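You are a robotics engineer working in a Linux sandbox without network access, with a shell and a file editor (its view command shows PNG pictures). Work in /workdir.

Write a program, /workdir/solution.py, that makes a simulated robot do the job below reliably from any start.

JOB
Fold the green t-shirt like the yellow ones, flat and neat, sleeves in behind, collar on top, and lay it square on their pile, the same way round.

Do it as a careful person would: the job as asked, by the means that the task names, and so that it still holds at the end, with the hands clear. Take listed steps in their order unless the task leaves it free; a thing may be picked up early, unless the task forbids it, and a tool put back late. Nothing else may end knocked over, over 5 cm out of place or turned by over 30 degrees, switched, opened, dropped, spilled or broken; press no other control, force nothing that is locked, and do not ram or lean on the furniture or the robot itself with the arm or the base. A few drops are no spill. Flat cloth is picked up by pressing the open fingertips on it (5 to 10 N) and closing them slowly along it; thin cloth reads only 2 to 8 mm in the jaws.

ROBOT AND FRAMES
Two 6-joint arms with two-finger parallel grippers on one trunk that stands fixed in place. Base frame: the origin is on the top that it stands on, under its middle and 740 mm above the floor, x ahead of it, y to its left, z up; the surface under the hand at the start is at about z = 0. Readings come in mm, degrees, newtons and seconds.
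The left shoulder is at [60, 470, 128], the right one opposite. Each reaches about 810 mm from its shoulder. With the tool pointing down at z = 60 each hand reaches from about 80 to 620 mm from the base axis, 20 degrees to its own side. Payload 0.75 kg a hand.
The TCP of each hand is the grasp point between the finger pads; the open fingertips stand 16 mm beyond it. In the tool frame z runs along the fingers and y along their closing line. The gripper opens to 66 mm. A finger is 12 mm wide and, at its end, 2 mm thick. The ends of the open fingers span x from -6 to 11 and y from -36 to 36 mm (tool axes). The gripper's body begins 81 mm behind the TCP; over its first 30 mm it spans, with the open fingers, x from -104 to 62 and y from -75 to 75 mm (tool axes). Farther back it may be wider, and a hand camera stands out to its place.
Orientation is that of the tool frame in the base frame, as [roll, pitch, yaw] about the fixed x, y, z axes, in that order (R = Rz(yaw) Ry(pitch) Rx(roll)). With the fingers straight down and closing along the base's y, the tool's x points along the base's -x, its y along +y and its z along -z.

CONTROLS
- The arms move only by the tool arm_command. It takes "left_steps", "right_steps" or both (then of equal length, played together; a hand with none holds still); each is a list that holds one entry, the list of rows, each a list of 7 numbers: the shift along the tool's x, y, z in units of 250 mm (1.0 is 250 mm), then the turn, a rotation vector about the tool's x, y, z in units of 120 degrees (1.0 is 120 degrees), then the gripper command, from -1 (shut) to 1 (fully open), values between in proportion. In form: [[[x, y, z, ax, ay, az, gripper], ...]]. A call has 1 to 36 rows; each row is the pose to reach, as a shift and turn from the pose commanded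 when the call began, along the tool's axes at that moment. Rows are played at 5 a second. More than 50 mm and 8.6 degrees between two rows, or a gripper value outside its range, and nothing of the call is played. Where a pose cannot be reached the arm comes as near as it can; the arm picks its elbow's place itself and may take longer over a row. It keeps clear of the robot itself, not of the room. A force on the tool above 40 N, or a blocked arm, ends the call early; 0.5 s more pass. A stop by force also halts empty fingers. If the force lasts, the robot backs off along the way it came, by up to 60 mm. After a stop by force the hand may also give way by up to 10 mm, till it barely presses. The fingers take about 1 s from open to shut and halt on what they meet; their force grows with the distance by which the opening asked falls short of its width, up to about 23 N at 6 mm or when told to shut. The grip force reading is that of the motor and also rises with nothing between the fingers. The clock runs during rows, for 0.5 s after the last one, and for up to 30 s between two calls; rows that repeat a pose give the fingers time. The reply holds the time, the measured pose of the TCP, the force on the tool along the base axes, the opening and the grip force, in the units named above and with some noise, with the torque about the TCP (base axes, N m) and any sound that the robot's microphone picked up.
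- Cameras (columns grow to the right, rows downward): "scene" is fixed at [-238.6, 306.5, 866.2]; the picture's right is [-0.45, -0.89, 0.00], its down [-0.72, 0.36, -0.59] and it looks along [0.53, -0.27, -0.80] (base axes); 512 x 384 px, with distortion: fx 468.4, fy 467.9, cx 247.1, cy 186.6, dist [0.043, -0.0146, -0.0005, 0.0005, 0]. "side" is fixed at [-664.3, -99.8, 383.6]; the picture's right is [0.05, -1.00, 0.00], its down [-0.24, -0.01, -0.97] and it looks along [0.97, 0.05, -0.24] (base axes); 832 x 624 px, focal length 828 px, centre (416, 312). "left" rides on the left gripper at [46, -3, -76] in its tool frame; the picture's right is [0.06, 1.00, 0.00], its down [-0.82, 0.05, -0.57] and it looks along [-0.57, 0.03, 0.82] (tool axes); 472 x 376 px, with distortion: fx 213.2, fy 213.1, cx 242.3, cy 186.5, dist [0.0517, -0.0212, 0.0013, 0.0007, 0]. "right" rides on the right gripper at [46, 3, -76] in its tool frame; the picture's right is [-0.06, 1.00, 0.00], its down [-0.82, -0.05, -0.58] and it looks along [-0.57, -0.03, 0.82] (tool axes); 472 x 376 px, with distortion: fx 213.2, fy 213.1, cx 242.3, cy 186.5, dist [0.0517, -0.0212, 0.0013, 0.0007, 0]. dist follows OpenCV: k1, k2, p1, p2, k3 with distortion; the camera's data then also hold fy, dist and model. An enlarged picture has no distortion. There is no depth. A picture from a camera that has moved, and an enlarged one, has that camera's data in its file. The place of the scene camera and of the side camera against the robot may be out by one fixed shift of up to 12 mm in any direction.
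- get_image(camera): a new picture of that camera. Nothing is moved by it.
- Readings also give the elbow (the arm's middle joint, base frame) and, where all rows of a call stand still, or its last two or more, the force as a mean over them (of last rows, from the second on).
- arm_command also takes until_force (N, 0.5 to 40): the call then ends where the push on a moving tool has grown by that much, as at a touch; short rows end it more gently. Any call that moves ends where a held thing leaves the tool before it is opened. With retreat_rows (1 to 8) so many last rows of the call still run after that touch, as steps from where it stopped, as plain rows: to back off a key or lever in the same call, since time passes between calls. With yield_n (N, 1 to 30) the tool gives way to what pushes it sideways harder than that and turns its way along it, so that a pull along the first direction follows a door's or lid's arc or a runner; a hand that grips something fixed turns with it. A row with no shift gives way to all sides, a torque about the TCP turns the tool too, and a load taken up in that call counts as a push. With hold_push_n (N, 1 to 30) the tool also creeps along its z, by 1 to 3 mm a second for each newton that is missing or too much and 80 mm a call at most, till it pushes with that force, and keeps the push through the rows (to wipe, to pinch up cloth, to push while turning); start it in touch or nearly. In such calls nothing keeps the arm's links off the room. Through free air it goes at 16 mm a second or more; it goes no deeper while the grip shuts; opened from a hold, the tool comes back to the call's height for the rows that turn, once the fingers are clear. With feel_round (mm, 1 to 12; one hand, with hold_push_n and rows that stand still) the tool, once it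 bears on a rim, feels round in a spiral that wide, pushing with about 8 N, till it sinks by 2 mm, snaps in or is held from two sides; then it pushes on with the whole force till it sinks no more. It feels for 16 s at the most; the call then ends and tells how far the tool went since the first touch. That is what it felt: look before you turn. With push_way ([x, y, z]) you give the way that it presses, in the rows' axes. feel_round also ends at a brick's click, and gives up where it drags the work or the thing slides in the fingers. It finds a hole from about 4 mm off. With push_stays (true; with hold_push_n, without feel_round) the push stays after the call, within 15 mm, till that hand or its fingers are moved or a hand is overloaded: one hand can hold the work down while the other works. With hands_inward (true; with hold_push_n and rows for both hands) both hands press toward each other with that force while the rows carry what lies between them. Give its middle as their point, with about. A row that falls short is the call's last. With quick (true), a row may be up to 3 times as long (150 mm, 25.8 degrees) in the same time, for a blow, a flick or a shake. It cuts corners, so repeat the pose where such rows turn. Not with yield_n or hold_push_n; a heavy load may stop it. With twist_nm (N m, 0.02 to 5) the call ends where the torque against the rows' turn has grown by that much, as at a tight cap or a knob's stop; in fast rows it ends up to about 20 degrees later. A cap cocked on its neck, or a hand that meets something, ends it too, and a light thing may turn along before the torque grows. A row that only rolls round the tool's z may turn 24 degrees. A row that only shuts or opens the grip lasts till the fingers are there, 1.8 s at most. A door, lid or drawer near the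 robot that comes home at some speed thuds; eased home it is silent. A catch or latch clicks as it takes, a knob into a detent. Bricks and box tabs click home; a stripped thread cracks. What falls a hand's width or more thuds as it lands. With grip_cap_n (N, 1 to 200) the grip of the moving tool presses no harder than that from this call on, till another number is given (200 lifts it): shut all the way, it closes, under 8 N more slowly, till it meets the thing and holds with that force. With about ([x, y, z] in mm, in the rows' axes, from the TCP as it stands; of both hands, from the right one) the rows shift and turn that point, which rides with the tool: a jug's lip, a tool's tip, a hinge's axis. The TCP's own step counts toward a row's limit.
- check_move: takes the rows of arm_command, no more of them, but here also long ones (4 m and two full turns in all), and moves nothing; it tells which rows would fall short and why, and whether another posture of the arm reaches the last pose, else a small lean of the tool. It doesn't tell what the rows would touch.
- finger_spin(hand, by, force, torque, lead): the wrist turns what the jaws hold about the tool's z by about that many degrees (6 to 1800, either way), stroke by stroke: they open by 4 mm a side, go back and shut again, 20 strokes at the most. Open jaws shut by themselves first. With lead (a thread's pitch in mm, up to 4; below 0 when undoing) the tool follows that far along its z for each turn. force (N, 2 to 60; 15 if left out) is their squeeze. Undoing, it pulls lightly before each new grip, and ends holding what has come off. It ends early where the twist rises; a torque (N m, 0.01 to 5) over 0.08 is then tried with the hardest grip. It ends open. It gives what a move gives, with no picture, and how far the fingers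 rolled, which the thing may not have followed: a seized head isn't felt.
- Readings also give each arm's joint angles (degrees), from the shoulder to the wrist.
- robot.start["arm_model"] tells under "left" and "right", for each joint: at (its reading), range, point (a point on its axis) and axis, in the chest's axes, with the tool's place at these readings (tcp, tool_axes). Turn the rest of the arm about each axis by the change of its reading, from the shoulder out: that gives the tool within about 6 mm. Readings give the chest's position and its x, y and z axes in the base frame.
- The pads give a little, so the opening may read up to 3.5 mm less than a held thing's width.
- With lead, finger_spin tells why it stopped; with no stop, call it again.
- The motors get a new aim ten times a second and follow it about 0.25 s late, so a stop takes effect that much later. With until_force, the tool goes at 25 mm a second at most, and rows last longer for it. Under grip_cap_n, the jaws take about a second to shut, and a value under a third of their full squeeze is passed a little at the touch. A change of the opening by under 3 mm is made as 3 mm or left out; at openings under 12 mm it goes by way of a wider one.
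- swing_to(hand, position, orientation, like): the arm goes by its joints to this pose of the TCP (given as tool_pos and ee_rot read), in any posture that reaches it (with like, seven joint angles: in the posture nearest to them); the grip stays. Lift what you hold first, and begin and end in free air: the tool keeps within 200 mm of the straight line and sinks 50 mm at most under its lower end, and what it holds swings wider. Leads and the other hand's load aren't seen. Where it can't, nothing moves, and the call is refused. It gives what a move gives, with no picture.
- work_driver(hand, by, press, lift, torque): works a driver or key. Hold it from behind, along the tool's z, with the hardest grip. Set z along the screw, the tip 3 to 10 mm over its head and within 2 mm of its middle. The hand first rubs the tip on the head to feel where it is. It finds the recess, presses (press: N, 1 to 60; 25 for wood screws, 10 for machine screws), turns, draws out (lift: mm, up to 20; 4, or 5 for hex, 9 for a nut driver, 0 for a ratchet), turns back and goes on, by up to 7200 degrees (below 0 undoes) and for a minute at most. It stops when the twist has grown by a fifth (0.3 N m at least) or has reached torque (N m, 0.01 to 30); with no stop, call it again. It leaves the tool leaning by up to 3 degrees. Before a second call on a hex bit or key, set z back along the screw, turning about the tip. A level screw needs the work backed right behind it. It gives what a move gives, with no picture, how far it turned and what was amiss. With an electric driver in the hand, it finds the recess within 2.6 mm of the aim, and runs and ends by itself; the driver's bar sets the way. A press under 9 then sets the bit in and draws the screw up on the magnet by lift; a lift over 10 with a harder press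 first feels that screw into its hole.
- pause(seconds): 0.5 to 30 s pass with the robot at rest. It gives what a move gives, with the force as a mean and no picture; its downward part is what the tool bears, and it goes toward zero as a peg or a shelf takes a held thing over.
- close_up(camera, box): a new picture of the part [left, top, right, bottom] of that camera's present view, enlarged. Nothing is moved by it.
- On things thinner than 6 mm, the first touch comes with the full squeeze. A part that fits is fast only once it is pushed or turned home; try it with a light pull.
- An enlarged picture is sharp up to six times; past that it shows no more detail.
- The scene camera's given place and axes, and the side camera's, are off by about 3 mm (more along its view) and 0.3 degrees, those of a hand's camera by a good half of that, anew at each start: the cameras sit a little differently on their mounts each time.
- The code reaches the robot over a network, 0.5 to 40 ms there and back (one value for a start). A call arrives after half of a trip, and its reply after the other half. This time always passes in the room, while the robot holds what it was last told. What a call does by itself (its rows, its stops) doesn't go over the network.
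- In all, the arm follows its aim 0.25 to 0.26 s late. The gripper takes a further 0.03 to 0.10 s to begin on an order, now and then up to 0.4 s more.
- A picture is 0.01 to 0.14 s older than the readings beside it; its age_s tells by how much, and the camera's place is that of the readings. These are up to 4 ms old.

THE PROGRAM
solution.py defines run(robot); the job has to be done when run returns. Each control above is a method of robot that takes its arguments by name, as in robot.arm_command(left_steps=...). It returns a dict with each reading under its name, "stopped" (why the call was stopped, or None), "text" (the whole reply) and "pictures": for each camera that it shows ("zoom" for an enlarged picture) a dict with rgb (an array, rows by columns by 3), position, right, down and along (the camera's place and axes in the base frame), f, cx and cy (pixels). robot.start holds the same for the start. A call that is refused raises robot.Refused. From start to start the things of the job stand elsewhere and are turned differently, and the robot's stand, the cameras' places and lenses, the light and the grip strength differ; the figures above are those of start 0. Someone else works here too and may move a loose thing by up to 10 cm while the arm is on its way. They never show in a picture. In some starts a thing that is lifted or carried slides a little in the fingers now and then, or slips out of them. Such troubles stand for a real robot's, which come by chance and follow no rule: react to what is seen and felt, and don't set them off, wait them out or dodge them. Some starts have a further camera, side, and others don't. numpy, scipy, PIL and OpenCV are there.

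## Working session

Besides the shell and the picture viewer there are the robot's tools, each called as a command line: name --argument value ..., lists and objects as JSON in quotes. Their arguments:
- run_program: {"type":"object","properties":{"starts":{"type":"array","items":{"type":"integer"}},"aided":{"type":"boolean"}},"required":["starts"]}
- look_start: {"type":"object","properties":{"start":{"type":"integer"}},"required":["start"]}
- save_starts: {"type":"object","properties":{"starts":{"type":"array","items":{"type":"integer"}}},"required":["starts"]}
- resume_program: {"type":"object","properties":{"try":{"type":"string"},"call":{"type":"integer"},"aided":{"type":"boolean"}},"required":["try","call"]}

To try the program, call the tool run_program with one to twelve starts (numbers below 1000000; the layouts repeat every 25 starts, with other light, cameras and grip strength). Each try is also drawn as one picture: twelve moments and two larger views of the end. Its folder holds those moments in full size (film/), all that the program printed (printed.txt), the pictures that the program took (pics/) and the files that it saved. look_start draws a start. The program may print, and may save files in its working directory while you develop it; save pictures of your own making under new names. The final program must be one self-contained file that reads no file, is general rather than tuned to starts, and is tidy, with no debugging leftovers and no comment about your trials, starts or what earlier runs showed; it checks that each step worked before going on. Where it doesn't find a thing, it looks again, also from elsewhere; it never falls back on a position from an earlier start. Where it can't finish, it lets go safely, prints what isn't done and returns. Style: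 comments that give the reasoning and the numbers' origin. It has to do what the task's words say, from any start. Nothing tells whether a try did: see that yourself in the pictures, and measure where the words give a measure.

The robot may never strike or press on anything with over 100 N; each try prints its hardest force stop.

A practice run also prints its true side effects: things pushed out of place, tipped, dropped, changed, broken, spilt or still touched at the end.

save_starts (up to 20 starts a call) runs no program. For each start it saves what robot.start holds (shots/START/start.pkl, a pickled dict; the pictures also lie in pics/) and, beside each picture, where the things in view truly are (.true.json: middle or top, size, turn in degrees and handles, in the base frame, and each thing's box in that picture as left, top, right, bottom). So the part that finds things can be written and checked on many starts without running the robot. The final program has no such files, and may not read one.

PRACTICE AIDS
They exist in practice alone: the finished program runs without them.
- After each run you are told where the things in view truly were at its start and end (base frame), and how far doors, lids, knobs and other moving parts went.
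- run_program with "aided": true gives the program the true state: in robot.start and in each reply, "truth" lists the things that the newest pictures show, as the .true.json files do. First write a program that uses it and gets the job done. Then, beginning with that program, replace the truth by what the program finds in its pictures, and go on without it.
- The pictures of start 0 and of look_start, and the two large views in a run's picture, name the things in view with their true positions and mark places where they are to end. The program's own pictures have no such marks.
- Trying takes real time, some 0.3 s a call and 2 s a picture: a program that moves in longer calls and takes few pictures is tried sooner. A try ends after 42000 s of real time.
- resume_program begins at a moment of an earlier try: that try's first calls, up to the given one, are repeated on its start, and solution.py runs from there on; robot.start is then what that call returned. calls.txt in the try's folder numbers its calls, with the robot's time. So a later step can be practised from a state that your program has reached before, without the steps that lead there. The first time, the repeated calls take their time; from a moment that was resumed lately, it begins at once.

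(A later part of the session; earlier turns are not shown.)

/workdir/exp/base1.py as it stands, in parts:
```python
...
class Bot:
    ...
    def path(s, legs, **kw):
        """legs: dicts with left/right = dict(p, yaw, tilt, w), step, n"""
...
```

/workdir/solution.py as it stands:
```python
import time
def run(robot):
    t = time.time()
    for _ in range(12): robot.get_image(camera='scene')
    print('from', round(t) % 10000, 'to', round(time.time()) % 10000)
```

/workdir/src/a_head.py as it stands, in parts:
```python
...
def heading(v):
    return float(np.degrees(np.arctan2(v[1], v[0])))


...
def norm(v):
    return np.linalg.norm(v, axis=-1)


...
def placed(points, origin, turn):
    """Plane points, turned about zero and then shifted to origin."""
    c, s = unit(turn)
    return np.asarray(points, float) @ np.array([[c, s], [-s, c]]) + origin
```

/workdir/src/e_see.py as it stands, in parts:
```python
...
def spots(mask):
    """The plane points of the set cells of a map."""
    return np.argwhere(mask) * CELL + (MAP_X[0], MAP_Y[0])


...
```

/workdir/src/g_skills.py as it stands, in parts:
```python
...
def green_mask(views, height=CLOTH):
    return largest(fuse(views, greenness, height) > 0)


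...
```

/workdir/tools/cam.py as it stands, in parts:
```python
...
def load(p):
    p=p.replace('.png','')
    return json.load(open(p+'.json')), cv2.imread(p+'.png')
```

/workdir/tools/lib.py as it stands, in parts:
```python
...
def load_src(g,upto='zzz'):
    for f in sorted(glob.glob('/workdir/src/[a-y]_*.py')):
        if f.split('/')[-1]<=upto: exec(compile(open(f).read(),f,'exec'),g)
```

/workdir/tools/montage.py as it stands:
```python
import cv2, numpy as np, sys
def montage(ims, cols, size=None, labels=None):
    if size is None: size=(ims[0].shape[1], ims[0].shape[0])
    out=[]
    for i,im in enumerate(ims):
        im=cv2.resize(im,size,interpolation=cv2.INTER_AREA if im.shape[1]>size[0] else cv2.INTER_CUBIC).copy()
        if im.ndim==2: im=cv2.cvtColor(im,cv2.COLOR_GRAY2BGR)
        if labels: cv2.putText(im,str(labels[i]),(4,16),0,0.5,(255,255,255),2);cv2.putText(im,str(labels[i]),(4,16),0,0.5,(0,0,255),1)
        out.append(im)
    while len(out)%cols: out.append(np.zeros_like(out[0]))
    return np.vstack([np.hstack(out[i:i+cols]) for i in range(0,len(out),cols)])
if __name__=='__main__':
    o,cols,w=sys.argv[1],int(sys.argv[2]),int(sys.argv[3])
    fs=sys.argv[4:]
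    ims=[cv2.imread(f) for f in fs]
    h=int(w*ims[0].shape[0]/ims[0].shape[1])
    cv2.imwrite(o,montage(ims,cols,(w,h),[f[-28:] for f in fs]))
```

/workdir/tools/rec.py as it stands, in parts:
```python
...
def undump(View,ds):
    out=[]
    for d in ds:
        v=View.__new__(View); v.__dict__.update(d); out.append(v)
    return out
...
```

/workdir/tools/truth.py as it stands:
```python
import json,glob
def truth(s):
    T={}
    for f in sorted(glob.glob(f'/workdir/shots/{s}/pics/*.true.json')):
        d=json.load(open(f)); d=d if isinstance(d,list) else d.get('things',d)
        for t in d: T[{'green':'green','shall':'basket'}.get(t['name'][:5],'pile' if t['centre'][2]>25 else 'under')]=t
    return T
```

```bash
cd /workdir; cat dev/hooks.py dev/aided1.py dev/var1.py tools/build.py tools/top.py tools/sheet.py tools/pick.py tools/rec.py tools/places.py tools/lib.py
```

```text
# ---- development hooks
import pickle, time, os, re, functools
np.set_printoptions(precision=0, suppress=True, linewidth=250)
LOG = open('log.txt', 'w'); T0 = time.time(); DEV = {'robot': None, 'n': 0, 'truth': None, 'depth': 0, 'folder': None}
_m = re.search(r'start(\d+)', os.getcwd()); START = int(_m.group(1)) if _m else 0
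def log(*a): print(*a, file=LOG, flush=True)
def now(): return DEV['folder'].arms.reading['time'] if DEV['folder'] else 0
def note_truth(r):
    for t in r.get('truth') or []:
        if 'green' in t['name']: DEV['truth'] = t
        elif 'yellow' in t['name'] and t['centre'][2] > 25: DEV['pile'] = t
def tstr():
    t = DEV['truth']
    return '' if not t else f"corners {np.round(t['own_corners']).astype(int).tolist()} neck {np.round(t['neck']).astype(int).tolist()} open {t.get('lies_open')} top {t.get('top_z')}"
class Spy:
    def __init__(s, robot): s.r = robot; s.start = robot.start; s.Refused = robot.Refused; s.calls = 0
    def arm_command(s, **k):
        if time.time() - T0 > CAP: raise TimeUp
        k.update(EXTRA); t = time.time(); r = s.r.arm_command(**k); s.calls += 1
        n = len(next(v for q, v in k.items() if q.endswith('steps'))[0])
        log('  ' * DEV['depth'] + f"#{s.calls} t={r['time']:.1f} rows {n} real {time.time() - t:.0f}", *(f"{h[0]} {np.round(r[h + '_tool_pos'])} w {r[h + '_gripper_width']} g {r[h + '_grip_force']} Fz {r[h + '_ft_force'][2]:.0f}" for h in HANDS if h + '_steps' in k), r['stopped'] or '')
        s.last = k; return r
    def get_image(s, camera):
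        r = s.r.get_image(camera=camera); s.calls += 1; note_truth(r); return r
EXTRA = {}; CAP = 8000
class TimeUp(Exception): pass
def dump(tag, **k):
    f = DEV['folder']; DEV['n'] += 1
    pickle.dump(dict(tag=tag, t=now(), truth=DEV['truth'], pile=DEV.get('pile'), views=[dict(vars(v)) for v in f.views], **k), open(f"d{DEV['n']:03d}_{tag}.pkl", 'wb'))
def snap(tag):
    f = DEV['folder']; DEV['n'] += 1
    ims = [f.robot.get_image(camera=c)['pictures'][c]['rgb'] for c in ('scene', 'side') if c in f.robot.start['pictures']]
    ims = [cv2.resize(i, (i.shape[1] * 624 // i.shape[0], 624)) for i in ims]
    cv2.imwrite(f"s{DEV['n']:03d}_{tag}.jpg", np.hstack(ims)[..., ::-1]); log('  ' * DEV['depth'] + f"SNAP {DEV['n']} {tag}", tstr())
STACK = []
def plain(v):
    if isinstance(v, Lie): return ('lie', v.origin, v.turn)
    if isinstance(v, (tuple, list)): return [plain(x) for x in v]
    if isinstance(v, np.ndarray) and v.size > 12: return v
    return v
def brief(v):
    if isinstance(v, Lie): return f'Lie({np.round(v.origin)},{v.turn:.1f})'
    if isinstance(v, Pose): return f'P({np.round(v.tip)},y{v.yaw:.0f},l{v.lean:.0f})'
    if isinstance(v, dict): return '{' + ','.join(f'{k}:{brief(x)}' for k, x in v.items()) + '}'
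    if isinstance(v, (tuple, list)): return '(' + ','.join(brief(x) for x in v) + ')'
    if isinstance(v, np.ndarray): return str(np.round(v)) if v.size <= 12 else f'area {v.sum() * CELL ** 2:.0f}' if v.dtype == bool else f'abs50/90/max {np.percentile(abs(v), (50, 90, 100))}'
    if isinstance(v, (float, np.floating)): return f'{v:.1f}'
    return 'fn' if callable(v) else type(v).__name__ if isinstance(v, View) else str(v)
STAGES = {'take_far_corners', 'take_one_side', 'lay_taut', 'spread', 'lay_flat', 'inspect_flat', 'fold_near_side', 'stack'}
def save_state(name, args):
    f = DEV['folder']; A = f.arms
    if not hasattr(f, 'robot'): return
    room = dict(vars(f.room)); room['pile'] = dict(vars(f.room.pile))
    pickle.dump(dict(stage=name, t=now(), args=plain(args), errors=f.errors, room=room, views=[dict(vars(v)) for v in f.views], commanded=A.commanded, offsets=A.offsets,
                     pose={h: vars(p) for h, p in A.pose.items()}, reading={k: v for k, v in A.reading.items() if k != 'pictures'}), open(f'state{f.robot.calls:03d}_{name}.pkl', 'wb'))
def trace(cls, name, dumps=False):
    fn = getattr(cls, name)
    @functools.wraps(fn)
    def wrapped(self, *a, **k):
        if isinstance(self, Skills): DEV['folder'] = self
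        if name in STAGES: save_state(name, a)
        log('  ' * DEV['depth'] + f'> {name}', brief(a), f't={now():.0f} real={time.time() - T0:.0f}'); DEV['depth'] += 1; STACK.append(name); out = None
        try:
            out = fn(self, *a, **k); return out
        except Setback as e:
            if not getattr(e, 'seen', 0): e.seen = 1; log('  ' * DEV['depth'] + 'SETBACK', e)
            raise
        finally:
            DEV['depth'] -= 1; STACK.pop()
            if out is not None: log('  ' * DEV['depth'] + f'< {name}', brief(out))
            if dumps: dump(name, out=plain(out), args=[plain(x) for x in a if isinstance(x, (Lie, np.ndarray))], poses={h: vars(p) for h, p in DEV['folder'].arms.pose.items()})
    setattr(cls, name, wrapped)
for _n, _f in list(vars(Folder).items()):
    if callable(_f) and _n not in ('fold_line', 'flap', 'near_side', 'apart'): trace(Folder, _n, _n in ('inspect_flat', 'classify', 'fold_near_side', 'stack'))
for _n in ('get_bearings', 'survey', 'pinch', 'nip', 'release', 'poses_for'): trace(Skills, _n, _n in ('get_bearings', 'survey', 'pinch'))
_move = Arms.move
def _snapping_move(self, *legs, **k):
    try: return _move(self, *legs, **k)
    finally:
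        if STACK and STACK[-1] in SNAP_IN or STACK and STACK[-1] == 'nip' and any(self.pose[h].opening == 0 and h in legs[-1] for h in HANDS) and 'step' in legs[-1]: snap(STACK[-1])
Arms.move = _snapping_move
SNAP_IN = {'trail', 'carry', 'lay_taut', 'lay_flat', 'turn_over', 'stack', 'release'}
_run = run
def run(robot):
    note_truth(robot.start); variant()
    try: _run(Spy(robot))
    except TimeUp: log('TIME UP')
    snap('end'); f = DEV['folder']; log('PILE', vars(f.room.pile), DEV.get('pile')); log('END', now(), time.time() - T0, DEV['truth'])
def variant(): pass
# ---- truth-aided corner choice
def true_corners(): return np.array(DEV['truth']['own_corners'], float)
def held_corner(xyz):
    d = norm(true_corners() - xyz); return int(d.argmin()), d.min()
def true_finder(k):
    C = true_corners(); out = heading(C[k, :2] - np.array(DEV['truth']['centre'][:2]))
    return corner_toward(out, C[k, :2], 45)
def take_one_side(self):
    for _ in range(3):
        lie = self.lay_taut(); self.pictures('scene')
        (kl, dl), (kr, dr) = (held_corner(self.arms.tip(h)) for h in HANDS); log('HELD', kl, round(dl), kr, round(dr))
        self.release(L); mask = self.survey(); self.classify(lie, mask); C = true_corners()
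        for h in HANDS:
            try: log('NEAR', h, corner_toward(lie.turn + 180 - 40 * SIDE[h], lie.world((-300, SIDE[h] * 130)), 150)(mask), np.round(lie.own(C[:, :2])).tolist())
            except Setback: pass
        if dr > 60: raise Setback('right hand holds no corner')
        if kr < 2: return self.pinch({L: true_finder(3 - kr)})
        other = 5 - kr
        if kl != other or dl > 60:
            self.pinch({L: true_finder(other)}); continue
        self.release(R); self.rest(R)
        return self.pinch({L: true_finder(other), R: true_finder(3 - other)})
    raise Setback('no side')
Folder.take_one_side = take_one_side; trace(Folder, 'take_one_side')
def variant():
    global JAWS, SLANT, ATTEMPTS
    i = [100, 101, 102, 103, 104, 105, 106, 107, 109, 115, 116, 121].index(START) if START >= 100 else 0
    JAWS = (40, 28, 34)[i % 3]; SLANT = (17, 6)[i % 2]; flips = [i in (1, 3, 8, 10)]; ATTEMPTS = 2
    def lies_well(self, lie, misses):
        log('FLAT', np.round(lie.own(true_corners()[:, :2])).tolist(), np.round(lie.own(np.array(DEV['truth']['neck'][:2]))))
        return not (flips and flips.pop())
    Folder.lies_well = lies_well
    log('VARIANT', JAWS, SLANT, flips)
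"""build.py [dev file]: concatenates src/ (and a dev hook file) into solution.py"""
import sys,glob
s=''.join(open(f).read() for f in sorted(glob.glob('/workdir/src/[a-y]_*.py')))
for f in sys.argv[1:]: s+='\n\n'+open(f).read()
open('/workdir/solution.py','w').write(s)
"""top.py out cols files...: fused top views of dumps, with the true corners."""
import sys; sys.path.insert(0,'/workdir/tools')
from rec import *
import os
load_src(globals())
from montage import montage
def ortho(views,xs,ys,z=4,power=3):
    grid=plane(xs,ys,z); tot=0; W=1e-30
    for v in views:
        rgb,seen=v.sample(grid); b=rgb.max(-1); robot=(b<30)|((b<110)&(saturation(rgb)<.3))|(rgb[...,2]>rgb[...,1]); seen&=~(robot&(greenness(rgb)<.5))
        ray=grid-np.float32(v.pos); f2=(ray*ray).sum(-1); w=seen*np.float64(v.focal[0]**2*ray[...,2]**4/f2**3)**power; tot=tot+w[...,None]*rgb; W=W+w
    return np.uint8(np.clip(tot/W[...,None]*1.25,0,255))
def draw(f,res=1.3,box=eval(os.environ.get("BOX","(20,700,-400,420)"))):
    d=pickle.load(open(f,'rb')); views=undump(View,d['views']); xs,ys=np.arange(box[1],box[0],-res),np.arange(box[3],box[2],-res)
    im=ortho(views,xs,ys)[...,::-1].copy(); px=lambda p:tuple(np.int32([(box[3]-p[1])/res,(box[1]-p[0])/res]).tolist())
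    t=d['truth']
    if t:
        for i,c in enumerate(t['own_corners']+[t['neck']]): cv2.circle(im,px(c),3,(0,0,255),-1); cv2.putText(im,'0123n'[i],px(np.add(c[:2],(0,-6))),0,.6,(255,255,255),2)
    cv2.putText(im,f.split('start')[-1][:-4],(5,22),0,.7,(255,255,255),2); return im
if __name__=='__main__':
    ims=[draw(f) for f in sys.argv[3:]]; c=int(sys.argv[2]); w=min(1900//c,900); cv2.imwrite(sys.argv[1],montage(ims,c,(w,w*ims[0].shape[0]//ims[0].shape[1])))
"""sheet.py RUNDIR first last [cols]: the scene part of the snapshots, cropped and labelled."""
import sys,glob,cv2,numpy as np,os
sys.path.insert(0,'/workdir/tools')
from montage import montage
d=sys.argv[1]; a,b=int(sys.argv[2]),int(sys.argv[3]); cols=int(sys.argv[4]) if len(sys.argv)>4 else 4
ims=[]
for f in sorted(glob.glob(d+'/s0*.jpg')):
    n=int(os.path.basename(f)[1:4])
    if a<=n<=b:
        im=cv2.imread(f)[:,:832].copy(); cv2.putText(im,os.path.basename(f)[1:-4],(8,30),0,1,(255,255,255),2); ims.append(im)
w=1900//cols; cv2.imwrite('/workdir/view/sheet.jpg',montage(ims,cols,(w,w*3//4)))
"""pick.py RUN stage tag [nth] [cols]: one snapshot from each start: the nth of that tag after entering that stage."""
import sys,glob,cv2,numpy as np,os,re
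sys.path.insert(0,'/workdir/tools')
from montage import montage
run,stage,tags=sys.argv[1:4]; cols=int(sys.argv[4]) if len(sys.argv)>4 else 4; box=eval(sys.argv[5]) if len(sys.argv)>5 else (0,0,832,624); ims=[]
for d in sorted(glob.glob(f'/workdir/runs/{run}_start*')):
    txt=open(d+'/log.txt').read(); parts=txt.split('> '+stage+' ')[1:]
    for p in parts[:int(os.environ.get('N',1))]:
        for tag in tags.split(','):
            m=re.search(r'SNAP (\d+) '+tag,p)
            if m:
                im=cv2.imread(f'{d}/s{int(m.group(1)):03d}_{tag}.jpg')[box[1]:box[3],box[0]:box[2]].copy(); cv2.putText(im,d[-3:]+' '+m.group(1)+tag,(8,30),0,.9,(255,255,255),2); ims.append(im)
w=1900//cols; cv2.imwrite('/workdir/view/sheet.jpg',montage(ims,cols,(w,w*ims[0].shape[0]//ims[0].shape[1])))
import sys; sys.path.insert(0,'/workdir/tools')
from lib import *
def undump(View,ds):
    out=[]
    for d in ds:
        v=View.__new__(View); v.__dict__.update(d); out.append(v)
    return out
class FakeRobot:
    start={'pictures':{'scene':0,'left':0,'right':0,'side':0}}
class FakeArms:
    robot=FakeRobot()
"""Draw the planner's placements on the true layouts."""
import sys; sys.path.insert(0,'/workdir/tools')
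import numpy as np, cv2, importlib.util, os, types
from truth import truth
from montage import montage
os.makedirs('/tmp/pl',exist_ok=True); os.chdir('/tmp/pl')
sp=importlib.util.spec_from_file_location('sol','/workdir/solution.py');M=importlib.util.module_from_spec(sp);sp.loader.exec_module(M)
def room_of(S):
    T=truth(S); TP=T.get('pile') or dict(centre=[58,-198],yaw=-68); BK=np.array(T['basket']['centre'][:2])
    room=M.Room.__new__(M.Room); room.far=BK[0]+180; p=room.pile=M.Pile.__new__(M.Pile); p.middle=np.array(TP['centre'][:2],float); p.heading=TP['yaw']+90; p.length,p.width,p.top=222,183,40
    room.to_basket=M.signed_distance(M.filled(BK+np.array([[120,155],[-120,155],[-120,-155],[120,-155]]))); M.fuse=lambda *a:np.zeros((len(M.MAP_X),len(M.MAP_Y))); room.update([]); return room,T
if __name__=='__main__':
  ims=[]
  for S in range(25):
    room,T=room_of(S); f=M.Folder.__new__(M.Folder); f.room=room; f.arms=types.SimpleNamespace(reading={'time':0}); got=[]
    class Done(Exception): pass
    place=room.place
    def spy(o,v,h): r=place(o,v,h); got.append((o,v,r)); raise Done
    room.place=spy; M.dump=lambda *a,**k:0
    for fn in (f.trail,f.lay_taut,f.lay_flat):
        try: fn()
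        except Done: pass
    im=np.uint8(np.where(room.free[...,None]>0,(230,230,230),(120,120,120))).copy(); px=lambda p:np.int32(M.cells(p)[...,::-1]); txt=[]
    for (o,v,(org,turn)),c in zip(got,((200,120,0),(0,0,200),(0,130,0))):
        W=M.placed(o,org,turn); cv2.polylines(im,[px(W)],True,c,2)
        inner=M.lookup(room.free,M.spots(M.filled(W))).min(); reach=min(r-M.norm(M.placed(p,org,turn)-M.SHOULDER[h][:2]) for h,p,r in v)
        txt.append(f'{turn} free {inner:.0f} reach {reach:.0f}')
    print(S,'far',room.far,'pile',room.pile.middle,' | '.join(txt))
    im=im[::-1,::-1].copy(); cv2.putText(im,str(S),(5,25),0,.9,(0,0,0),2); ims.append(im)
  cv2.imwrite('/workdir/view/places.png',montage(ims,5,(366,288)))
import sys,glob,pickle,time; sys.path.insert(0,'/workdir/tools')
def load_src(g,upto='zzz'):
    for f in sorted(glob.glob('/workdir/src/[a-y]_*.py')):
        if f.split('/')[-1]<=upto: exec(compile(open(f).read(),f,'exec'),g)
```

```bash
cd /workdir; cat tools/sim.py; ls runs/009_start107 | head -150 | tr '\n' ' '; ls exp view | tr '\n' ' '
```

```text
"""Cheap stand-in world (one-layer cloth, no self-contact, ideal arms) for logic tests: sim.py START [seed]"""
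import sys, os, pickle, time, importlib.util, shutil, numpy as np, cv2
sys.path.insert(0,'/workdir/tools')
from truth import truth
from scipy.spatial import Delaunay
from scipy import sparse
from scipy.spatial.transform import Rotation as Rot
S=int(sys.argv[1]); SEED=int(sys.argv[2]) if len(sys.argv)>2 else 0
d=f'/tmp/sim/{SEED}_start{S}'; shutil.rmtree(d,ignore_errors=True); os.makedirs(d); os.chdir(d)
sp=importlib.util.spec_from_file_location('sol','/workdir/solution.py');M=importlib.util.module_from_spec(sp);sp.loader.exec_module(M)
M.calibrate=lambda views,wall:({v.camera:np.zeros(12 if v.camera in M.HANDS else 6) for v in views},999)
rng=np.random.default_rng(SEED+S*100); T=truth(S); TP=T.get('pile') or dict(centre=[58,-198],yaw=-68)
PC,PH=np.array(TP['centre'][:2],float),TP['yaw']+90; BK=np.array(T['basket']['centre'][:2]); FARX=BK[0]+180; MU=float(os.environ.get('MU',.5))
class Cloth:
    def __init__(s):
        out=np.vstack([M.HALF_OUTLINE[1:],(M.HALF_OUTLINE[1:-1]*[1,-1])[::-1]]); rim=M.along(np.vstack([out,out[:1]]),19); c=np.float32(out)
        g=np.array([(i*16.5,(j+.5*(i%2))*19) for i in range(32) for j in range(-16,17)]); g=g[[cv2.pointPolygonTest(c,tuple(map(float,p)),True)>9 for p in g]]
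        P=s.P=np.vstack([rim,g]); t=Delaunay(P).simplices; ar=lambda t:((P[t[:,1]]-P[t[:,0]])*(P[t[:,2]]-P[t[:,0]])[:,::-1]*[1,-1]).sum(1)/2
        t=t[[cv2.pointPolygonTest(c,tuple(map(float,p)),True)>1 for p in P[t].mean(1)]]; s.tri=t; A=abs(ar(t)); n=len(P); E={}
        for k,(a,b,c_) in enumerate(t):
            for i,j,o in((a,b,c_),(b,c_,a),(c_,a,b)): E.setdefault((min(i,j),max(i,j)),[]).append((o,k))
        e=np.array(list(E)); s.D=sparse.csr_matrix((np.tile([1.,-1],len(e)),(np.repeat(np.arange(len(e)),2),e.ravel())),(len(e),n)); s.DT=s.D.T.tocsr(); s.L=np.linalg.norm(s.D@P,axis=1)
        K=sparse.lil_matrix((n,n))
        for (i,j),os_ in E.items():
            if len(os_)==2:
                idx=[i,j,os_[0][0],os_[1][0]]; w=np.linalg.svd(np.c_[P[idx],np.ones(4)].T)[2][-1]; w=w/abs(w[2])*s.L[0]/(2*A[os_[0][1]]/np.linalg.norm(P[i]-P[j]))/s.L[0]
                K[np.ix_(idx,idx)]+=np.outer(w,w)*((P[i]-P[j])**2).sum()/(A[os_[0][1]]+A[os_[1][1]])*2
        s.K=K.tocsr()*9810*14**3*(A.sum()/n)**-1    # per unit node mass; bending length 20 mm
        s.k=2.2e6; s.x=np.c_[P,np.full(n,2.)]; s.v=0*s.x; s.pins={}; s.calm=0
        s.corner=[int(np.linalg.norm(P-p,axis=1).argmin()) for p in(M.HEM,M.HEM*[1,-1],M.SLEEVE*[1,-1],M.SLEEVE,M.NAPE)]
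    def ground(s):
        q=M.placed(s.x[:,:2]-PC,0,-PH); inside=np.minimum(110-abs(q[:,0]),90-abs(q[:,1])); return 2+np.clip(inside*2+20,0,38)
    def run(s,T,a,b):
        if not s.pins and s.calm>2: return
        dt=4e-4; n=int(T/dt); x,v=s.x,s.v; x0=x.copy()
        P=[(i,a[h][0]+loc@a[h][1].T,b[h][0]+loc@b[h][1].T) for h,(i,loc) in s.pins.items()]
        for k in range(n):
            if k%10==0: g=s.ground()
            dd=s.D@x; l=np.sqrt(np.einsum('ij,ij->i',dd,dd))+1e-6; w=s.k*(s.L/l-1); w[w>0]*=.3
            f=s.DT@(dd*w[:,None]-(s.D@v)*100)-s.K@x; f[:,2]-=9810; v+=dt*f; v*=1-dt*3
            push=np.clip((g-x[:,2])/dt,None,150)-v[:,2]; c=push>0
            if c.any():
                vt=v[c,:2]; sp=np.sqrt((vt*vt).sum(1))+1e-9; v[c,:2]=vt*np.maximum(1-MU*push[c]/sp,0)[:,None]; v[c,2]+=push[c]
            for i,p,q in P: v[i]=(p+(q-p)*(k+1)/n-x[i])/dt*.2
            x+=dt*v
        s.calm=s.calm+1 if abs(x-x0).max()<.5 and not s.pins else 0
class Refused(Exception): pass
class Robot:
    Refused=Refused
    def __init__(s):
        s.st=pickle.load(open(f'/workdir/shots/{S}/start.pkl','rb')); s.t=0; s.w={h:66. for h in M.HANDS}; s.c=c=Cloth(); s.frames=[]
        s.pose={h:(np.array(s.st[h+'_tool_pos']),Rot.from_euler('xyz',s.st[h+'_ee_rot'],degrees=True).as_matrix()) for h in M.HANDS}
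        s.mount={h:(s.pose[h][1].T@(s.st['pictures'][h]['position']-s.pose[h][0]),s.pose[h][1].T@np.array([s.st['pictures'][h][k] for k in('right','down','along')]).T) for h in M.HANDS}
        c.x[:,:2]=M.placed((c.P-[220,0])*[1,rng.choice([-1,1])],[1000,1000],rng.uniform(0,360)); i=int(np.linalg.norm(c.P-[rng.uniform(150,260),rng.uniform(-70,70)],axis=1).argmin()); c.pins['x']=([i],np.zeros((1,3))); p=c.x[i].copy(); I=np.eye(3)
        for dz,tt in((420,1.5),(0,1),(-380,1.5)): q=p+[0,0,dz]; c.run(tt,{'x':(p,I)},{'x':(q,I)}); p=q
        c.pins={}; c.x[:,:2]+=T['green']['centre'][:2]-c.x[:,:2].mean(0); c.run(.3,0,0)
        s.start=s.reading(); s.start['pictures']={k:s.picture(k) for k in('scene','left','right')}
    def reading(s):
        r=dict(time=s.t,stopped=None,text=''); x=s.c.x
        for h in M.HANDS:
            p,R=s.pose[h]; q=M.inverse(h,p,R); q[[0,3,5]]*=-M.SIDE[h]
            r.update({h+'_tool_pos':p.copy(),h+'_ee_rot':Rot.from_matrix(R).as_euler('xyz',degrees=True),h+'_gripper_width':3. if h in s.c.pins else round(s.w[h]),h+'_grip_force':0,h+'_ft_force':[0,0,0],h+'_joint angles':[q[0],q[1],0,*q[2:]]})
        r['truth']=[dict(name='green',centre=x.mean(0),own_corners=x[s.c.corner[:4]].copy(),neck=x[s.c.corner[4]].copy(),top_z=round(x[:,2].max()))]
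        return r
    def arm_command(s,**k):
        hs=[h for h in M.HANDS if h+'_steps' in k]; n=len(k[hs[0]+'_steps'][0]); assert 1<=n<=36; p0=dict(s.pose); s.cmd=getattr(s,'cmd',dict(s.pose)); p0=dict(s.cmd)
        for i in range(n):
            a=dict(s.pose); T=.2
            for h in hs:
                r=np.array(k[h+'_steps'][0][i]); p=p0[h][0]+p0[h][1]@r[:3]*250; R=p0[h][1]@Rot.from_rotvec(r[3:6]*120,degrees=True).as_matrix()
                assert np.linalg.norm(p-s.cmd[h][0])<=50 and np.degrees(Rot.from_matrix(R@s.cmd[h][1].T).magnitude())<=8.6 and abs(r[6])<=1
                s.cmd[h]=(p,R); tip=p+16*R[:,2]; s.pose[h]=(p+[0,0,max(0,3-tip[2])],R); w=(r[6]+1)*33
                if w!=s.w[h] and np.linalg.norm(p-a[h][0])<9: T=.6
                if w==0 and s.w[h]>0:
                    dist=np.linalg.norm((s.c.x-tip)*[1,1,.4],axis=1); idx=np.argsort(dist)[:4]; idx=idx[dist[idx]<15]
                    if len(idx): s.c.pins[h]=(idx,(s.c.x[idx]-s.pose[h][0])@R*[.7,.5,0]+[0,0,14])
                if w>0: s.c.pins.pop(h,None)
                s.w[h]=w
            s.c.run(T,a,s.pose); s.t+=T
        s.c.run(.5,s.pose,s.pose); s.t+=.5
        if s.c.calm<3: s.frames.append(s.top())
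        return s.reading()
    def picture(s,cam):
        pic=dict(s.st['pictures'][cam])
        if cam in M.HANDS:
            p,R=s.pose[cam]; A=R@s.mount[cam][1]; pic.update(position=p+R@s.mount[cam][0],right=A[:,0],down=A[:,1],along=A[:,2])
        v=M.View(cam,pic,s.reading()); H,W=pic['rgb'].shape[:2]
        if not hasattr(s,'rays'): s.rays={}
        if cam not in s.rays: s.rays[cam]=v.rays(np.mgrid[:H,:W][::-1].reshape(2,-1).T)
        ray=s.rays[cam]@v.axes.T; hit=lambda z:np.where(ray[:,2:]<-1e-3,v.pos[:2]+ray[:,:2]*((z-v.pos[2])/np.minimum(ray[:,2:],-1e-3)),9999)
        im=np.tile(np.uint8([140,80,60]),(H*W,1)); t=hit(0); im[(t[:,0]<FARX)&(t[:,0]>FARX-770)&(abs(t[:,1])<620)]=(215,160,90)
        for z in(20,45,70): im[(abs(hit(z)-BK)<[120,155]).all(1)]=(200,185,165)
        for z in(10,25,38): q=M.placed(hit(z)-PC,0,-PH); on=(abs(q)<[110,90]).all(1); im[on]=(215,182,80)
        im[on&(abs(np.hypot(q[:,0]-100,q[:,1])-52)<6)]=(180,143,60); im=im.reshape(H,W,3)
        uv=v.pixels(s.c.x)[s.c.tri]
        for tr in uv[(uv>-999).all((1,2))]: cv2.fillConvexPoly(im,np.int32(tr*16),(60,125,75),shift=4)
        im[cv2.erode(1-v.clear,np.ones((9,9),np.uint8))>0]=25; pic['rgb']=im; return pic
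    def get_image(s,camera): r=s.reading(); r['pictures']={camera:s.picture(camera)}; return r
    def top(s):
        im=np.full((400,400,3),60,np.uint8); px=lambda p:np.int32((np.array([480,730])-np.asarray(p)[...,1::-1])/2.3)
        cv2.line(im,tuple(px([FARX,500])),tuple(px([FARX,-500])),(0,0,200)); cv2.circle(im,tuple(px([0,0])),20,(0,0,0),-1)
        cv2.fillPoly(im,[px(M.placed([[110,90],[-110,90],[-110,-90],[110,-90]],PC,PH))],(60,180,200)); cv2.rectangle(im,tuple(px(BK-[120,155])),tuple(px(BK+[120,155])),(200,200,200),-1)
        X=s.c.x[s.c.tri]; nz=np.cross(X[:,1]-X[:,0],X[:,2]-X[:,0]); nz=nz[:,2]/np.linalg.norm(nz,axis=1); cnt=np.zeros((400,400),np.uint8)
        for k in np.argsort(X[...,2].mean(1)): z=X[k,:,2].mean(); cv2.fillConvexPoly(im,px(X[k]),(int(60+z*.35),int(110+60*abs(nz[k])),20) if nz[k]>0 else (int(60+z*.35),int(110+60*abs(nz[k])),140))
        for i,k in enumerate(s.c.corner): cv2.putText(im,'HHSSn'[i],tuple(px(s.c.x[k])+[-4,4]),0,.4,(255,255,255))
        for h in M.HANDS:
            q=M.inverse(h,*s.pose[h])
            for c_,r in zip(*M.body(h,q)): cv2.circle(im,tuple(px(c_)),int(r/2.3),(0,0,0),1)
        cv2.putText(im,f'{s.t:.0f} '+'/'.join(getattr(M,'STACK',[])[-2:]),(3,392),0,.42,(255,255,255)); return im
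r=Robot(); t=time.time(); M.LOOP=24
if os.environ.get('FLAT'):
    def flat(f):
        lie=M.Lie(np.array([400.+(S in(10,24,13,27))*90,-250]),95); r.c.x[:,:2]=lie.world(r.c.P); r.c.x[:,2]=r.c.ground(); r.c.v*=0
        M.DEV['folder']=f; f.survey(); f.pinch(f.near_side(lie))
    M.Folder.take_far_corners=flat; M.Folder.take_one_side=lambda f:0; M.ATTEMPTS=1
if os.environ.get('STRIP'):
    # an ideal folded strip, still cloth: kinematics of the last step only
    def strip(f):
        M.DEV['folder']=f; edge=f.room.pile.width/2; got={}
        class Done(Exception): pass
        def landing(*a,**k): raise Done
        place=f.room.place
        def spy(*a): got['lie']=M.Lie(*place(*a)); raise Done
        f.room.place=spy
        try: f.lay_flat()
        except Done: pass
        f.room.place=place; lie=got['lie']; P=r.c.P.copy(); P[:,1]=np.where(abs(P[:,1])>edge,np.sign(P[:,1])*(2*edge-abs(P[:,1])),P[:,1])
        r.c.x[:,:2]=lie.world(P); r.c.x[:,2]=2; r.c.run=lambda *a:0; f.survey(); return lie
    M.Folder.take_far_corners=M.Folder.take_one_side=lambda f:0; M.Folder.spread=strip; M.Folder.fold_near_side=lambda f,lie:lie; M.ATTEMPTS=1
try: M.run(r)
finally:
    from montage import montage
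    F=[f for i,f in enumerate(r.frames)]
    cv2.imwrite('film.png',montage(F,10,(200,200)) if len(F)>30 else montage(F,6,(330,330))); pickle.dump(F,open('frames.pkl','wb'))
    q=M.placed(r.c.x[:,:2]-PC,0,-PH); print(S,SEED,'robot s',round(r.t),'real',round(time.time()-t),'extent on pile',q.min(0).round(),q.max(0).round(),'neck',q[r.c.corner[4]].round(),'hems',q[r.c.corner[:2]].round().tolist())
calls.txt d001_get_bearings.pkl d002_survey.pkl d004_pinch.pkl d008_survey.pkl d010_pinch.pkl d013_survey.pkl d014_pinch.pkl d017_survey.pkl d019_pinch.pkl d023_survey.pkl d025_pinch.pkl d029_pinch.pkl d033_survey.pkl d034_classify.pkl d036_pinch.pkl d041_survey.pkl d042_inspect_flat.pkl d044_pinch.pkl d045_fold_near_side.pkl film film.png log.txt pics printed.txt s003_nip.jpg s005_trail.jpg s006_trail.jpg s007_release.jpg s009_nip.jpg s011_trail.jpg s012_trail.jpg s015_release.jpg s016_release.jpg s018_nip.jpg s020_trail.jpg s021_trail.jpg s022_release.jpg s024_nip.jpg s026_trail.jpg s027_trail.jpg s028_nip.jpg s030_carry.jpg s031_lay_taut.jpg s032_release.jpg s035_nip.jpg s037_carry.jpg s038_lay_flat.jpg s039_turn_over.jpg s040_release.jpg s043_nip.jpg s046_end.jpg solution.py state025_take_far_corners.pkl state089_take_far_corners.pkl state146_lay_taut.pkl state146_take_one_side.pkl state169_lay_flat.pkl state169_spread.pkl state181_inspect_flat.pkl state190_fold_near_side.pkl exp: base0.py base1.py kin.py layouts.py  view: a.png b.png places.png sheet.jpg 
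```

View /workdir/start0/pics/000_scene.png

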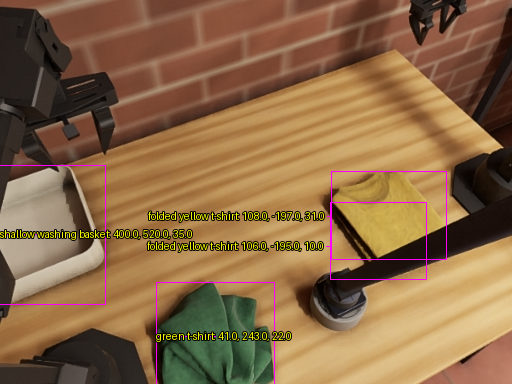

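```bash
cd /workdir; ls runs/009_*/d*classify* runs/009_*/d*inspect_flat*; BOX="(20,700,-400,420)" python3 tools/top.py view/sheet.jpg 3 $(ls runs/009_*/d*classify*)
```

```text
runs/009_start100/d019_classify.pkl
runs/009_start100/d028_inspect_flat.pkl
runs/009_start101/d033_classify.pkl
runs/009_start101/d040_classify.pkl
runs/009_start102/d019_classify.pkl
runs/009_start102/d027_inspect_flat.pkl
runs/009_start103/d019_classify.pkl
runs/009_start103/d040_classify.pkl
runs/009_start105/d031_classify.pkl
runs/009_start105/d039_inspect_flat.pkl
runs/009_start106/d019_classify.pkl
runs/009_start106/d028_inspect_flat.pkl
runs/009_start107/d034_classify.pkl
runs/009_start107/d042_inspect_flat.pkl
runs/009_start109/d019_classify.pkl
runs/009_start109/d027_inspect_flat.pkl
runs/009_start109/d035_inspect_flat.pkl
runs/009_start115/d019_classify.pkl
runs/009_start115/d027_inspect_flat.pkl
runs/009_start115/d048_classify.pkl
runs/009_start116/d019_classify.pkl
runs/009_start116/d027_inspect_flat.pkl
runs/009_start116/d035_inspect_flat.pkl
runs/009_start121/d019_classify.pkl
runs/009_start121/d027_inspect_flat.pkl
runs/009_start121/d048_classify.pkl
```

View /workdir/view/sheet.jpg

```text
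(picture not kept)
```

View /workdir/start0/pics/000_side.png

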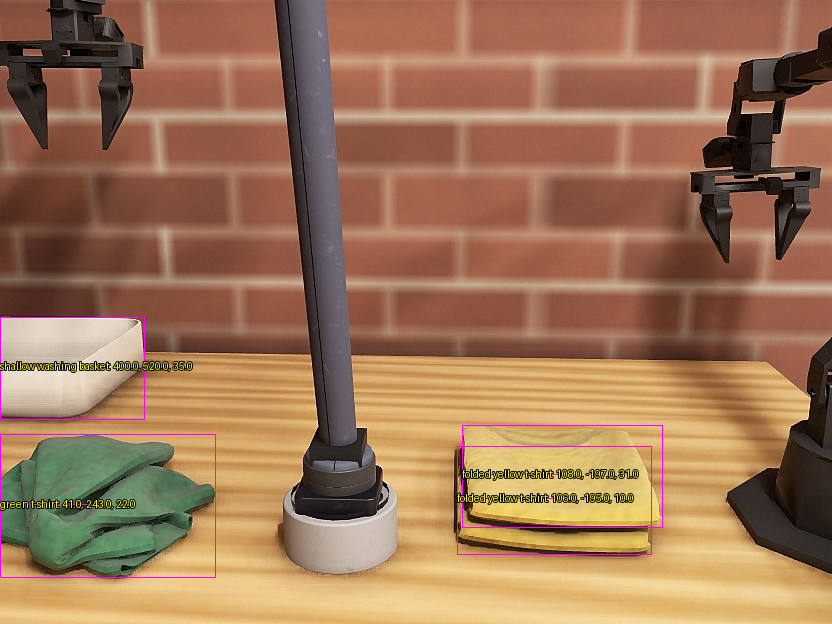

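```bash
cd /workdir; cat tools/truth.py; python3 - <<'E'
import sys; sys.path.insert(0,'tools')
from truth import truth
import numpy as np
for S in range(25):
    T=truth(S); TP=T.get('pile') or dict(centre=[58,-198],yaw=-68); c=np.array(TP['centre'][:2],float); h=TP['yaw']+90
    u=np.array([np.cos(np.radians(h)),np.sin(np.radians(h))]); v=np.array([-u[1],u[0]])
    cs={k:c+a*114*u+b*94*v for k,(a,b) in dict(nl=(-1,1),fl=(1,1),fr=(1,-1)).items()}
    print(S,'pile',c,round(h),'far',T['basket']['centre'][0]+180,'basket y',T['basket']['centre'][1],{k:(x.round().tolist(),round(np.linalg.norm(x-[60,470]))) for k,x in cs.items()},'heap',T['green']['centre'][:2])
print(T['green']); print(T['pile'])
E
```

```text
import json,glob
def truth(s):
    T={}
    for f in sorted(glob.glob(f'/workdir/shots/{s}/pics/*.true.json')):
        d=json.load(open(f)); d=d if isinstance(d,list) else d.get('things',d)
        for t in d: T[{'green':'green','shall':'basket'}.get(t['name'][:5],'pile' if t['centre'][2]>25 else 'under')]=t
    return T
0 pile [ 108. -197.] -1 far 580.0 basket y 520.0 {'nl': ([-4.0, -101.0], 575), 'fl': ([224.0, -105.0], 598), 'fr': ([220.0, -293.0], 780)} heap [41.0, 243.0]
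1 pile [ 128. -239.] 27 far 680.0 basket y 470.0 {'nl': ([-16.0, -207.0], 681), 'fl': ([187.0, -103.0], 587), 'fr': ([272.0, -271.0], 771)} heap [191.0, 145.0]
2 pile [ 184. -238.] -9 far 680.0 basket y 370.0 {'nl': ([86.0, -127.0], 598), 'fl': ([311.0, -163.0], 681), 'fr': ([282.0, -349.0], 848)} heap [202.0, 30.0]
3 pile [  60. -239.] -13 far 580.0 basket y 520.0 {'nl': ([-30.0, -122.0], 599), 'fl': ([192.0, -173.0], 657), 'fr': ([150.0, -356.0], 831)} heap [2.0, 219.0]
4 pile [  58. -198.] 22 far 630.0 basket y 420.0 {'nl': ([-83.0, -154.0], 640), 'fl': ([128.0, -68.0], 542), 'fr': ([199.0, -242.0], 726)} heap [171.0, 125.0]
5 pile [  78. -233.] 22 far 630.0 basket y 420.0 {'nl': ([-63.0, -189.0], 670), 'fl': ([148.0, -103.0], 580), 'fr': ([219.0, -277.0], 764)} heap [165.0, 165.0]
6 pile [ 111. -215.] 23 far 680.0 basket y 470.0 {'nl': ([-31.0, -173.0], 649), 'fl': ([179.0, -84.0], 567), 'fr': ([253.0, -257.0], 752)} heap [141.0, 182.0]
7 pile [ 105. -251.] -17 far 630.0 basket y 520.0 {'nl': ([23.0, -128.0], 599), 'fl': ([242.0, -194.0], 689), 'fr': ([187.0, -374.0], 854)} heap [94.0, 193.0]
8 pile [ 144. -177.] -9 far 680.0 basket y 470.0 {'nl': ([46.0, -66.0], 537), 'fl': ([271.0, -102.0], 610), 'fr': ([242.0, -288.0], 779)} heap [147.0, 140.0]
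9 pile [ 166. -239.] -4 far 630.0 basket y 520.0 {'nl': ([59.0, -137.0], 607), 'fl': ([286.0, -153.0], 663), 'fr': ([273.0, -341.0], 838)} heap [164.0, 206.0]
10 pile [ 197. -137.] 9 far 680.0 basket y 470.0 {'nl': ([70.0, -62.0], 532), 'fl': ([295.0, -26.0], 549), 'fr': ([324.0, -212.0], 731)} heap [134.0, 182.0]
11 pile [ 153. -191.] 18 far 680.0 basket y 420.0 {'nl': ([16.0, -137.0], 608), 'fl': ([232.0, -66.0], 563), 'fr': ([290.0, -245.0], 751)} heap [219.0, 147.0]
12 pile [ 179. -202.] -15 far 680.0 basket y 470.0 {'nl': ([93.0, -82.0], 553), 'fl': ([313.0, -141.0], 661), 'fr': ([265.0, -322.0], 818)} heap [195.0, 180.0]
13 pile [ 196. -228.] 15 far 680.0 basket y 370.0 {'nl': ([62.0, -167.0], 637), 'fl': ([282.0, -108.0], 619), 'fr': ([330.0, -289.0], 806)} heap [221.0, 47.0]
14 pile [ 205. -200.] 0 far 680.0 basket y 470.0 {'nl': ([91.0, -106.0], 577), 'fl': ([319.0, -106.0], 632), 'fr': ([319.0, -294.0], 807)} heap [124.0, 218.0]
15 pile [ 101. -222.] -1 far 680.0 basket y 470.0 {'nl': ([-11.0, -126.0], 600), 'fl': ([217.0, -130.0], 620), 'fr': ([213.0, -318.0], 803)} heap [143.0, 202.0]
16 pile [ 134. -237.] -19 far 680.0 basket y 370.0 {'nl': ([57.0, -111.0], 581), 'fl': ([272.0, -185.0], 689), 'fr': ([211.0, -363.0], 847)} heap [200.0, 2.0]
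17 pile [  94. -188.] 17 far 630.0 basket y 520.0 {'nl': ([-43.0, -131.0], 610), 'fl': ([176.0, -65.0], 547), 'fr': ([231.0, -245.0], 735)} heap [164.0, 207.0]
18 pile [ 206. -258.] -6 far 680.0 basket y 470.0 {'nl': ([102.0, -153.0], 624), 'fl': ([329.0, -176.0], 700), 'fr': ([310.0, -363.0], 870)} heap [205.0, 216.0]
19 pile [ 217. -245.] 3 far 680.0 basket y 520.0 {'nl': ([98.0, -157.0], 628), 'fl': ([326.0, -145.0], 670), 'fr': ([336.0, -333.0], 849)} heap [215.0, 237.0]
20 pile [ 150. -204.] 28 far 630.0 basket y 420.0 {'nl': ([5.0, -175.0], 647), 'fl': ([207.0, -67.0], 557), 'fr': ([295.0, -233.0], 742)} heap [178.0, 128.0]
21 pile [ 116. -195.] 2 far 630.0 basket y 470.0 {'nl': ([-1.0, -105.0], 578), 'fl': ([227.0, -97.0], 591), 'fr': ([233.0, -285.0], 775)} heap [83.0, 192.0]
22 pile [ 204. -217.] 24 far 680.0 basket y 470.0 {'nl': ([62.0, -177.0], 647), 'fl': ([270.0, -85.0], 593), 'fr': ([346.0, -257.0], 781)} heap [197.0, 183.0]
23 pile [ 106. -224.] -17 far 580.0 basket y 420.0 {'nl': ([24.0, -101.0], 572), 'fl': ([243.0, -167.0], 663), 'fr': ([188.0, -347.0], 827)} heap [124.0, 139.0]
24 pile [ 230. -156.] 23 far 680.0 basket y 470.0 {'nl': ([88.0, -114.0], 585), 'fl': ([298.0, -25.0], 549), 'fr': ([372.0, -198.0], 737)} heap [212.0, 155.0]
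{'name': 'green t-shirt', 'centre': [212.0, 155.0, 22.0], 'corners': [[206.0, 43.0, 15.0], [306.0, 138.0, 17.0], [205.0, 265.0, 11.0], [87.0, 125.0, 5.0]], 'top_z': 65.0, 'own_corners': [[224.0, 100.0, 3.0], [208.0, 160.0, 2.0], [280.0, 173.0, 1.0], [91.0, 136.0, 2.0]], 'lies_open': 0.22, 'neck': [188.0, 207.0, 2.0], 'box': [328, 433, 537, 543]}
{'name': 'folded yellow t-shirt', 'centre': [230.0, -156.0, 31.0], 'size': [189.0, 229.0, 21.0], 'yaw': -67.0, 'tilt': 0, 'foot_top_z': [21.0, 42.0], 'box': [503, 378, 697, 445]}
```

```bash
cd /workdir; which gcc cc g++ clang tcc; BOX="(20,700,-300,470)" python3 tools/top.py view/sheet.jpg 3 $(ls runs/009_*/d*inspect_flat*)
```

```text
which: no gcc in (/usr/local/sbin:/usr/local/bin:/usr/sbin:/usr/bin:/sbin:/bin)
which: no cc in (/usr/local/sbin:/usr/local/bin:/usr/sbin:/usr/bin:/sbin:/bin)
which: no g++ in (/usr/local/sbin:/usr/local/bin:/usr/sbin:/usr/bin:/sbin:/bin)
which: no clang in (/usr/local/sbin:/usr/local/bin:/usr/sbin:/usr/bin:/sbin:/bin)
which: no tcc in (/usr/local/sbin:/usr/local/bin:/usr/sbin:/usr/bin:/sbin:/bin)
```

View /workdir/view/sheet.jpg

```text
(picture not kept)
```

```bash
cd /workdir; cat > tools/templ.py <<'E'
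import sys; sys.path.insert(0,'/workdir/tools')
from rec import *
load_src(globals())
ex=[('101/d033_classify',2),('103/d040_classify',3),('105/d031_classify',2),('107/d034_classify',3),('109/d019_classify',2),('121/d019_classify',2),('109/d027_inspect_flat',3),('116/d027_inspect_flat',3),('115/d048_classify',2)]
S=3; im=np.full((330*S,450*S,3),255,np.uint8); px=lambda p:np.int32(np.c_[(p[...,1].ravel()+160)*S,(70-p[...,0].ravel())*S])
for k in range(-160,300,20): cv2.line(im,((k+160)*S,0),((k+160)*S,2000),(225,225,225) if k%100 else (150,150,150))
for k in range(-260,70,20): cv2.line(im,(0,(70-k)*S),(2000,(70-k)*S),(225,225,225) if k%100 else (150,150,150))
cols=[(255,0,0),(0,160,0),(0,0,255),(200,0,200),(0,170,200),(200,160,0),(0,0,0),(120,120,120),(0,80,160)]
for (f,k),c in zip(ex,cols):
    d=pickle.load(open(f'/workdir/runs/009_start{f}.pkl','rb')); views=undump(View,d['views']); m=green_mask(views)
    n=np.array(d['truth']['neck'][:2]); t=np.array(d['truth']['own_corners'][k][:2]); cen=spots(m).mean(0)
    P=spots(m&~ndimage.binary_erosion(m)); q=placed(P-n,0,-heading(t-n)); s=np.sign(placed(cen-n,0,-heading(t-n))[1]); q[:,1]*=s
    q=placed(q,0,110); print(f,norm(t-n).round(1))
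    for p in px(q): cv2.circle(im,tuple(p),2,c,-1)
cv2.imwrite('/workdir/view/a.png',im)
E
python3 tools/templ.py
```

```text
101/d033_classify 261.2
103/d040_classify 255.4
105/d031_classify 257.2
107/d034_classify 258.8
109/d019_classify 251.4
121/d019_classify 252.3
109/d027_inspect_flat 261.9
116/d027_inspect_flat 257.7
115/d048_classify 258.5
```

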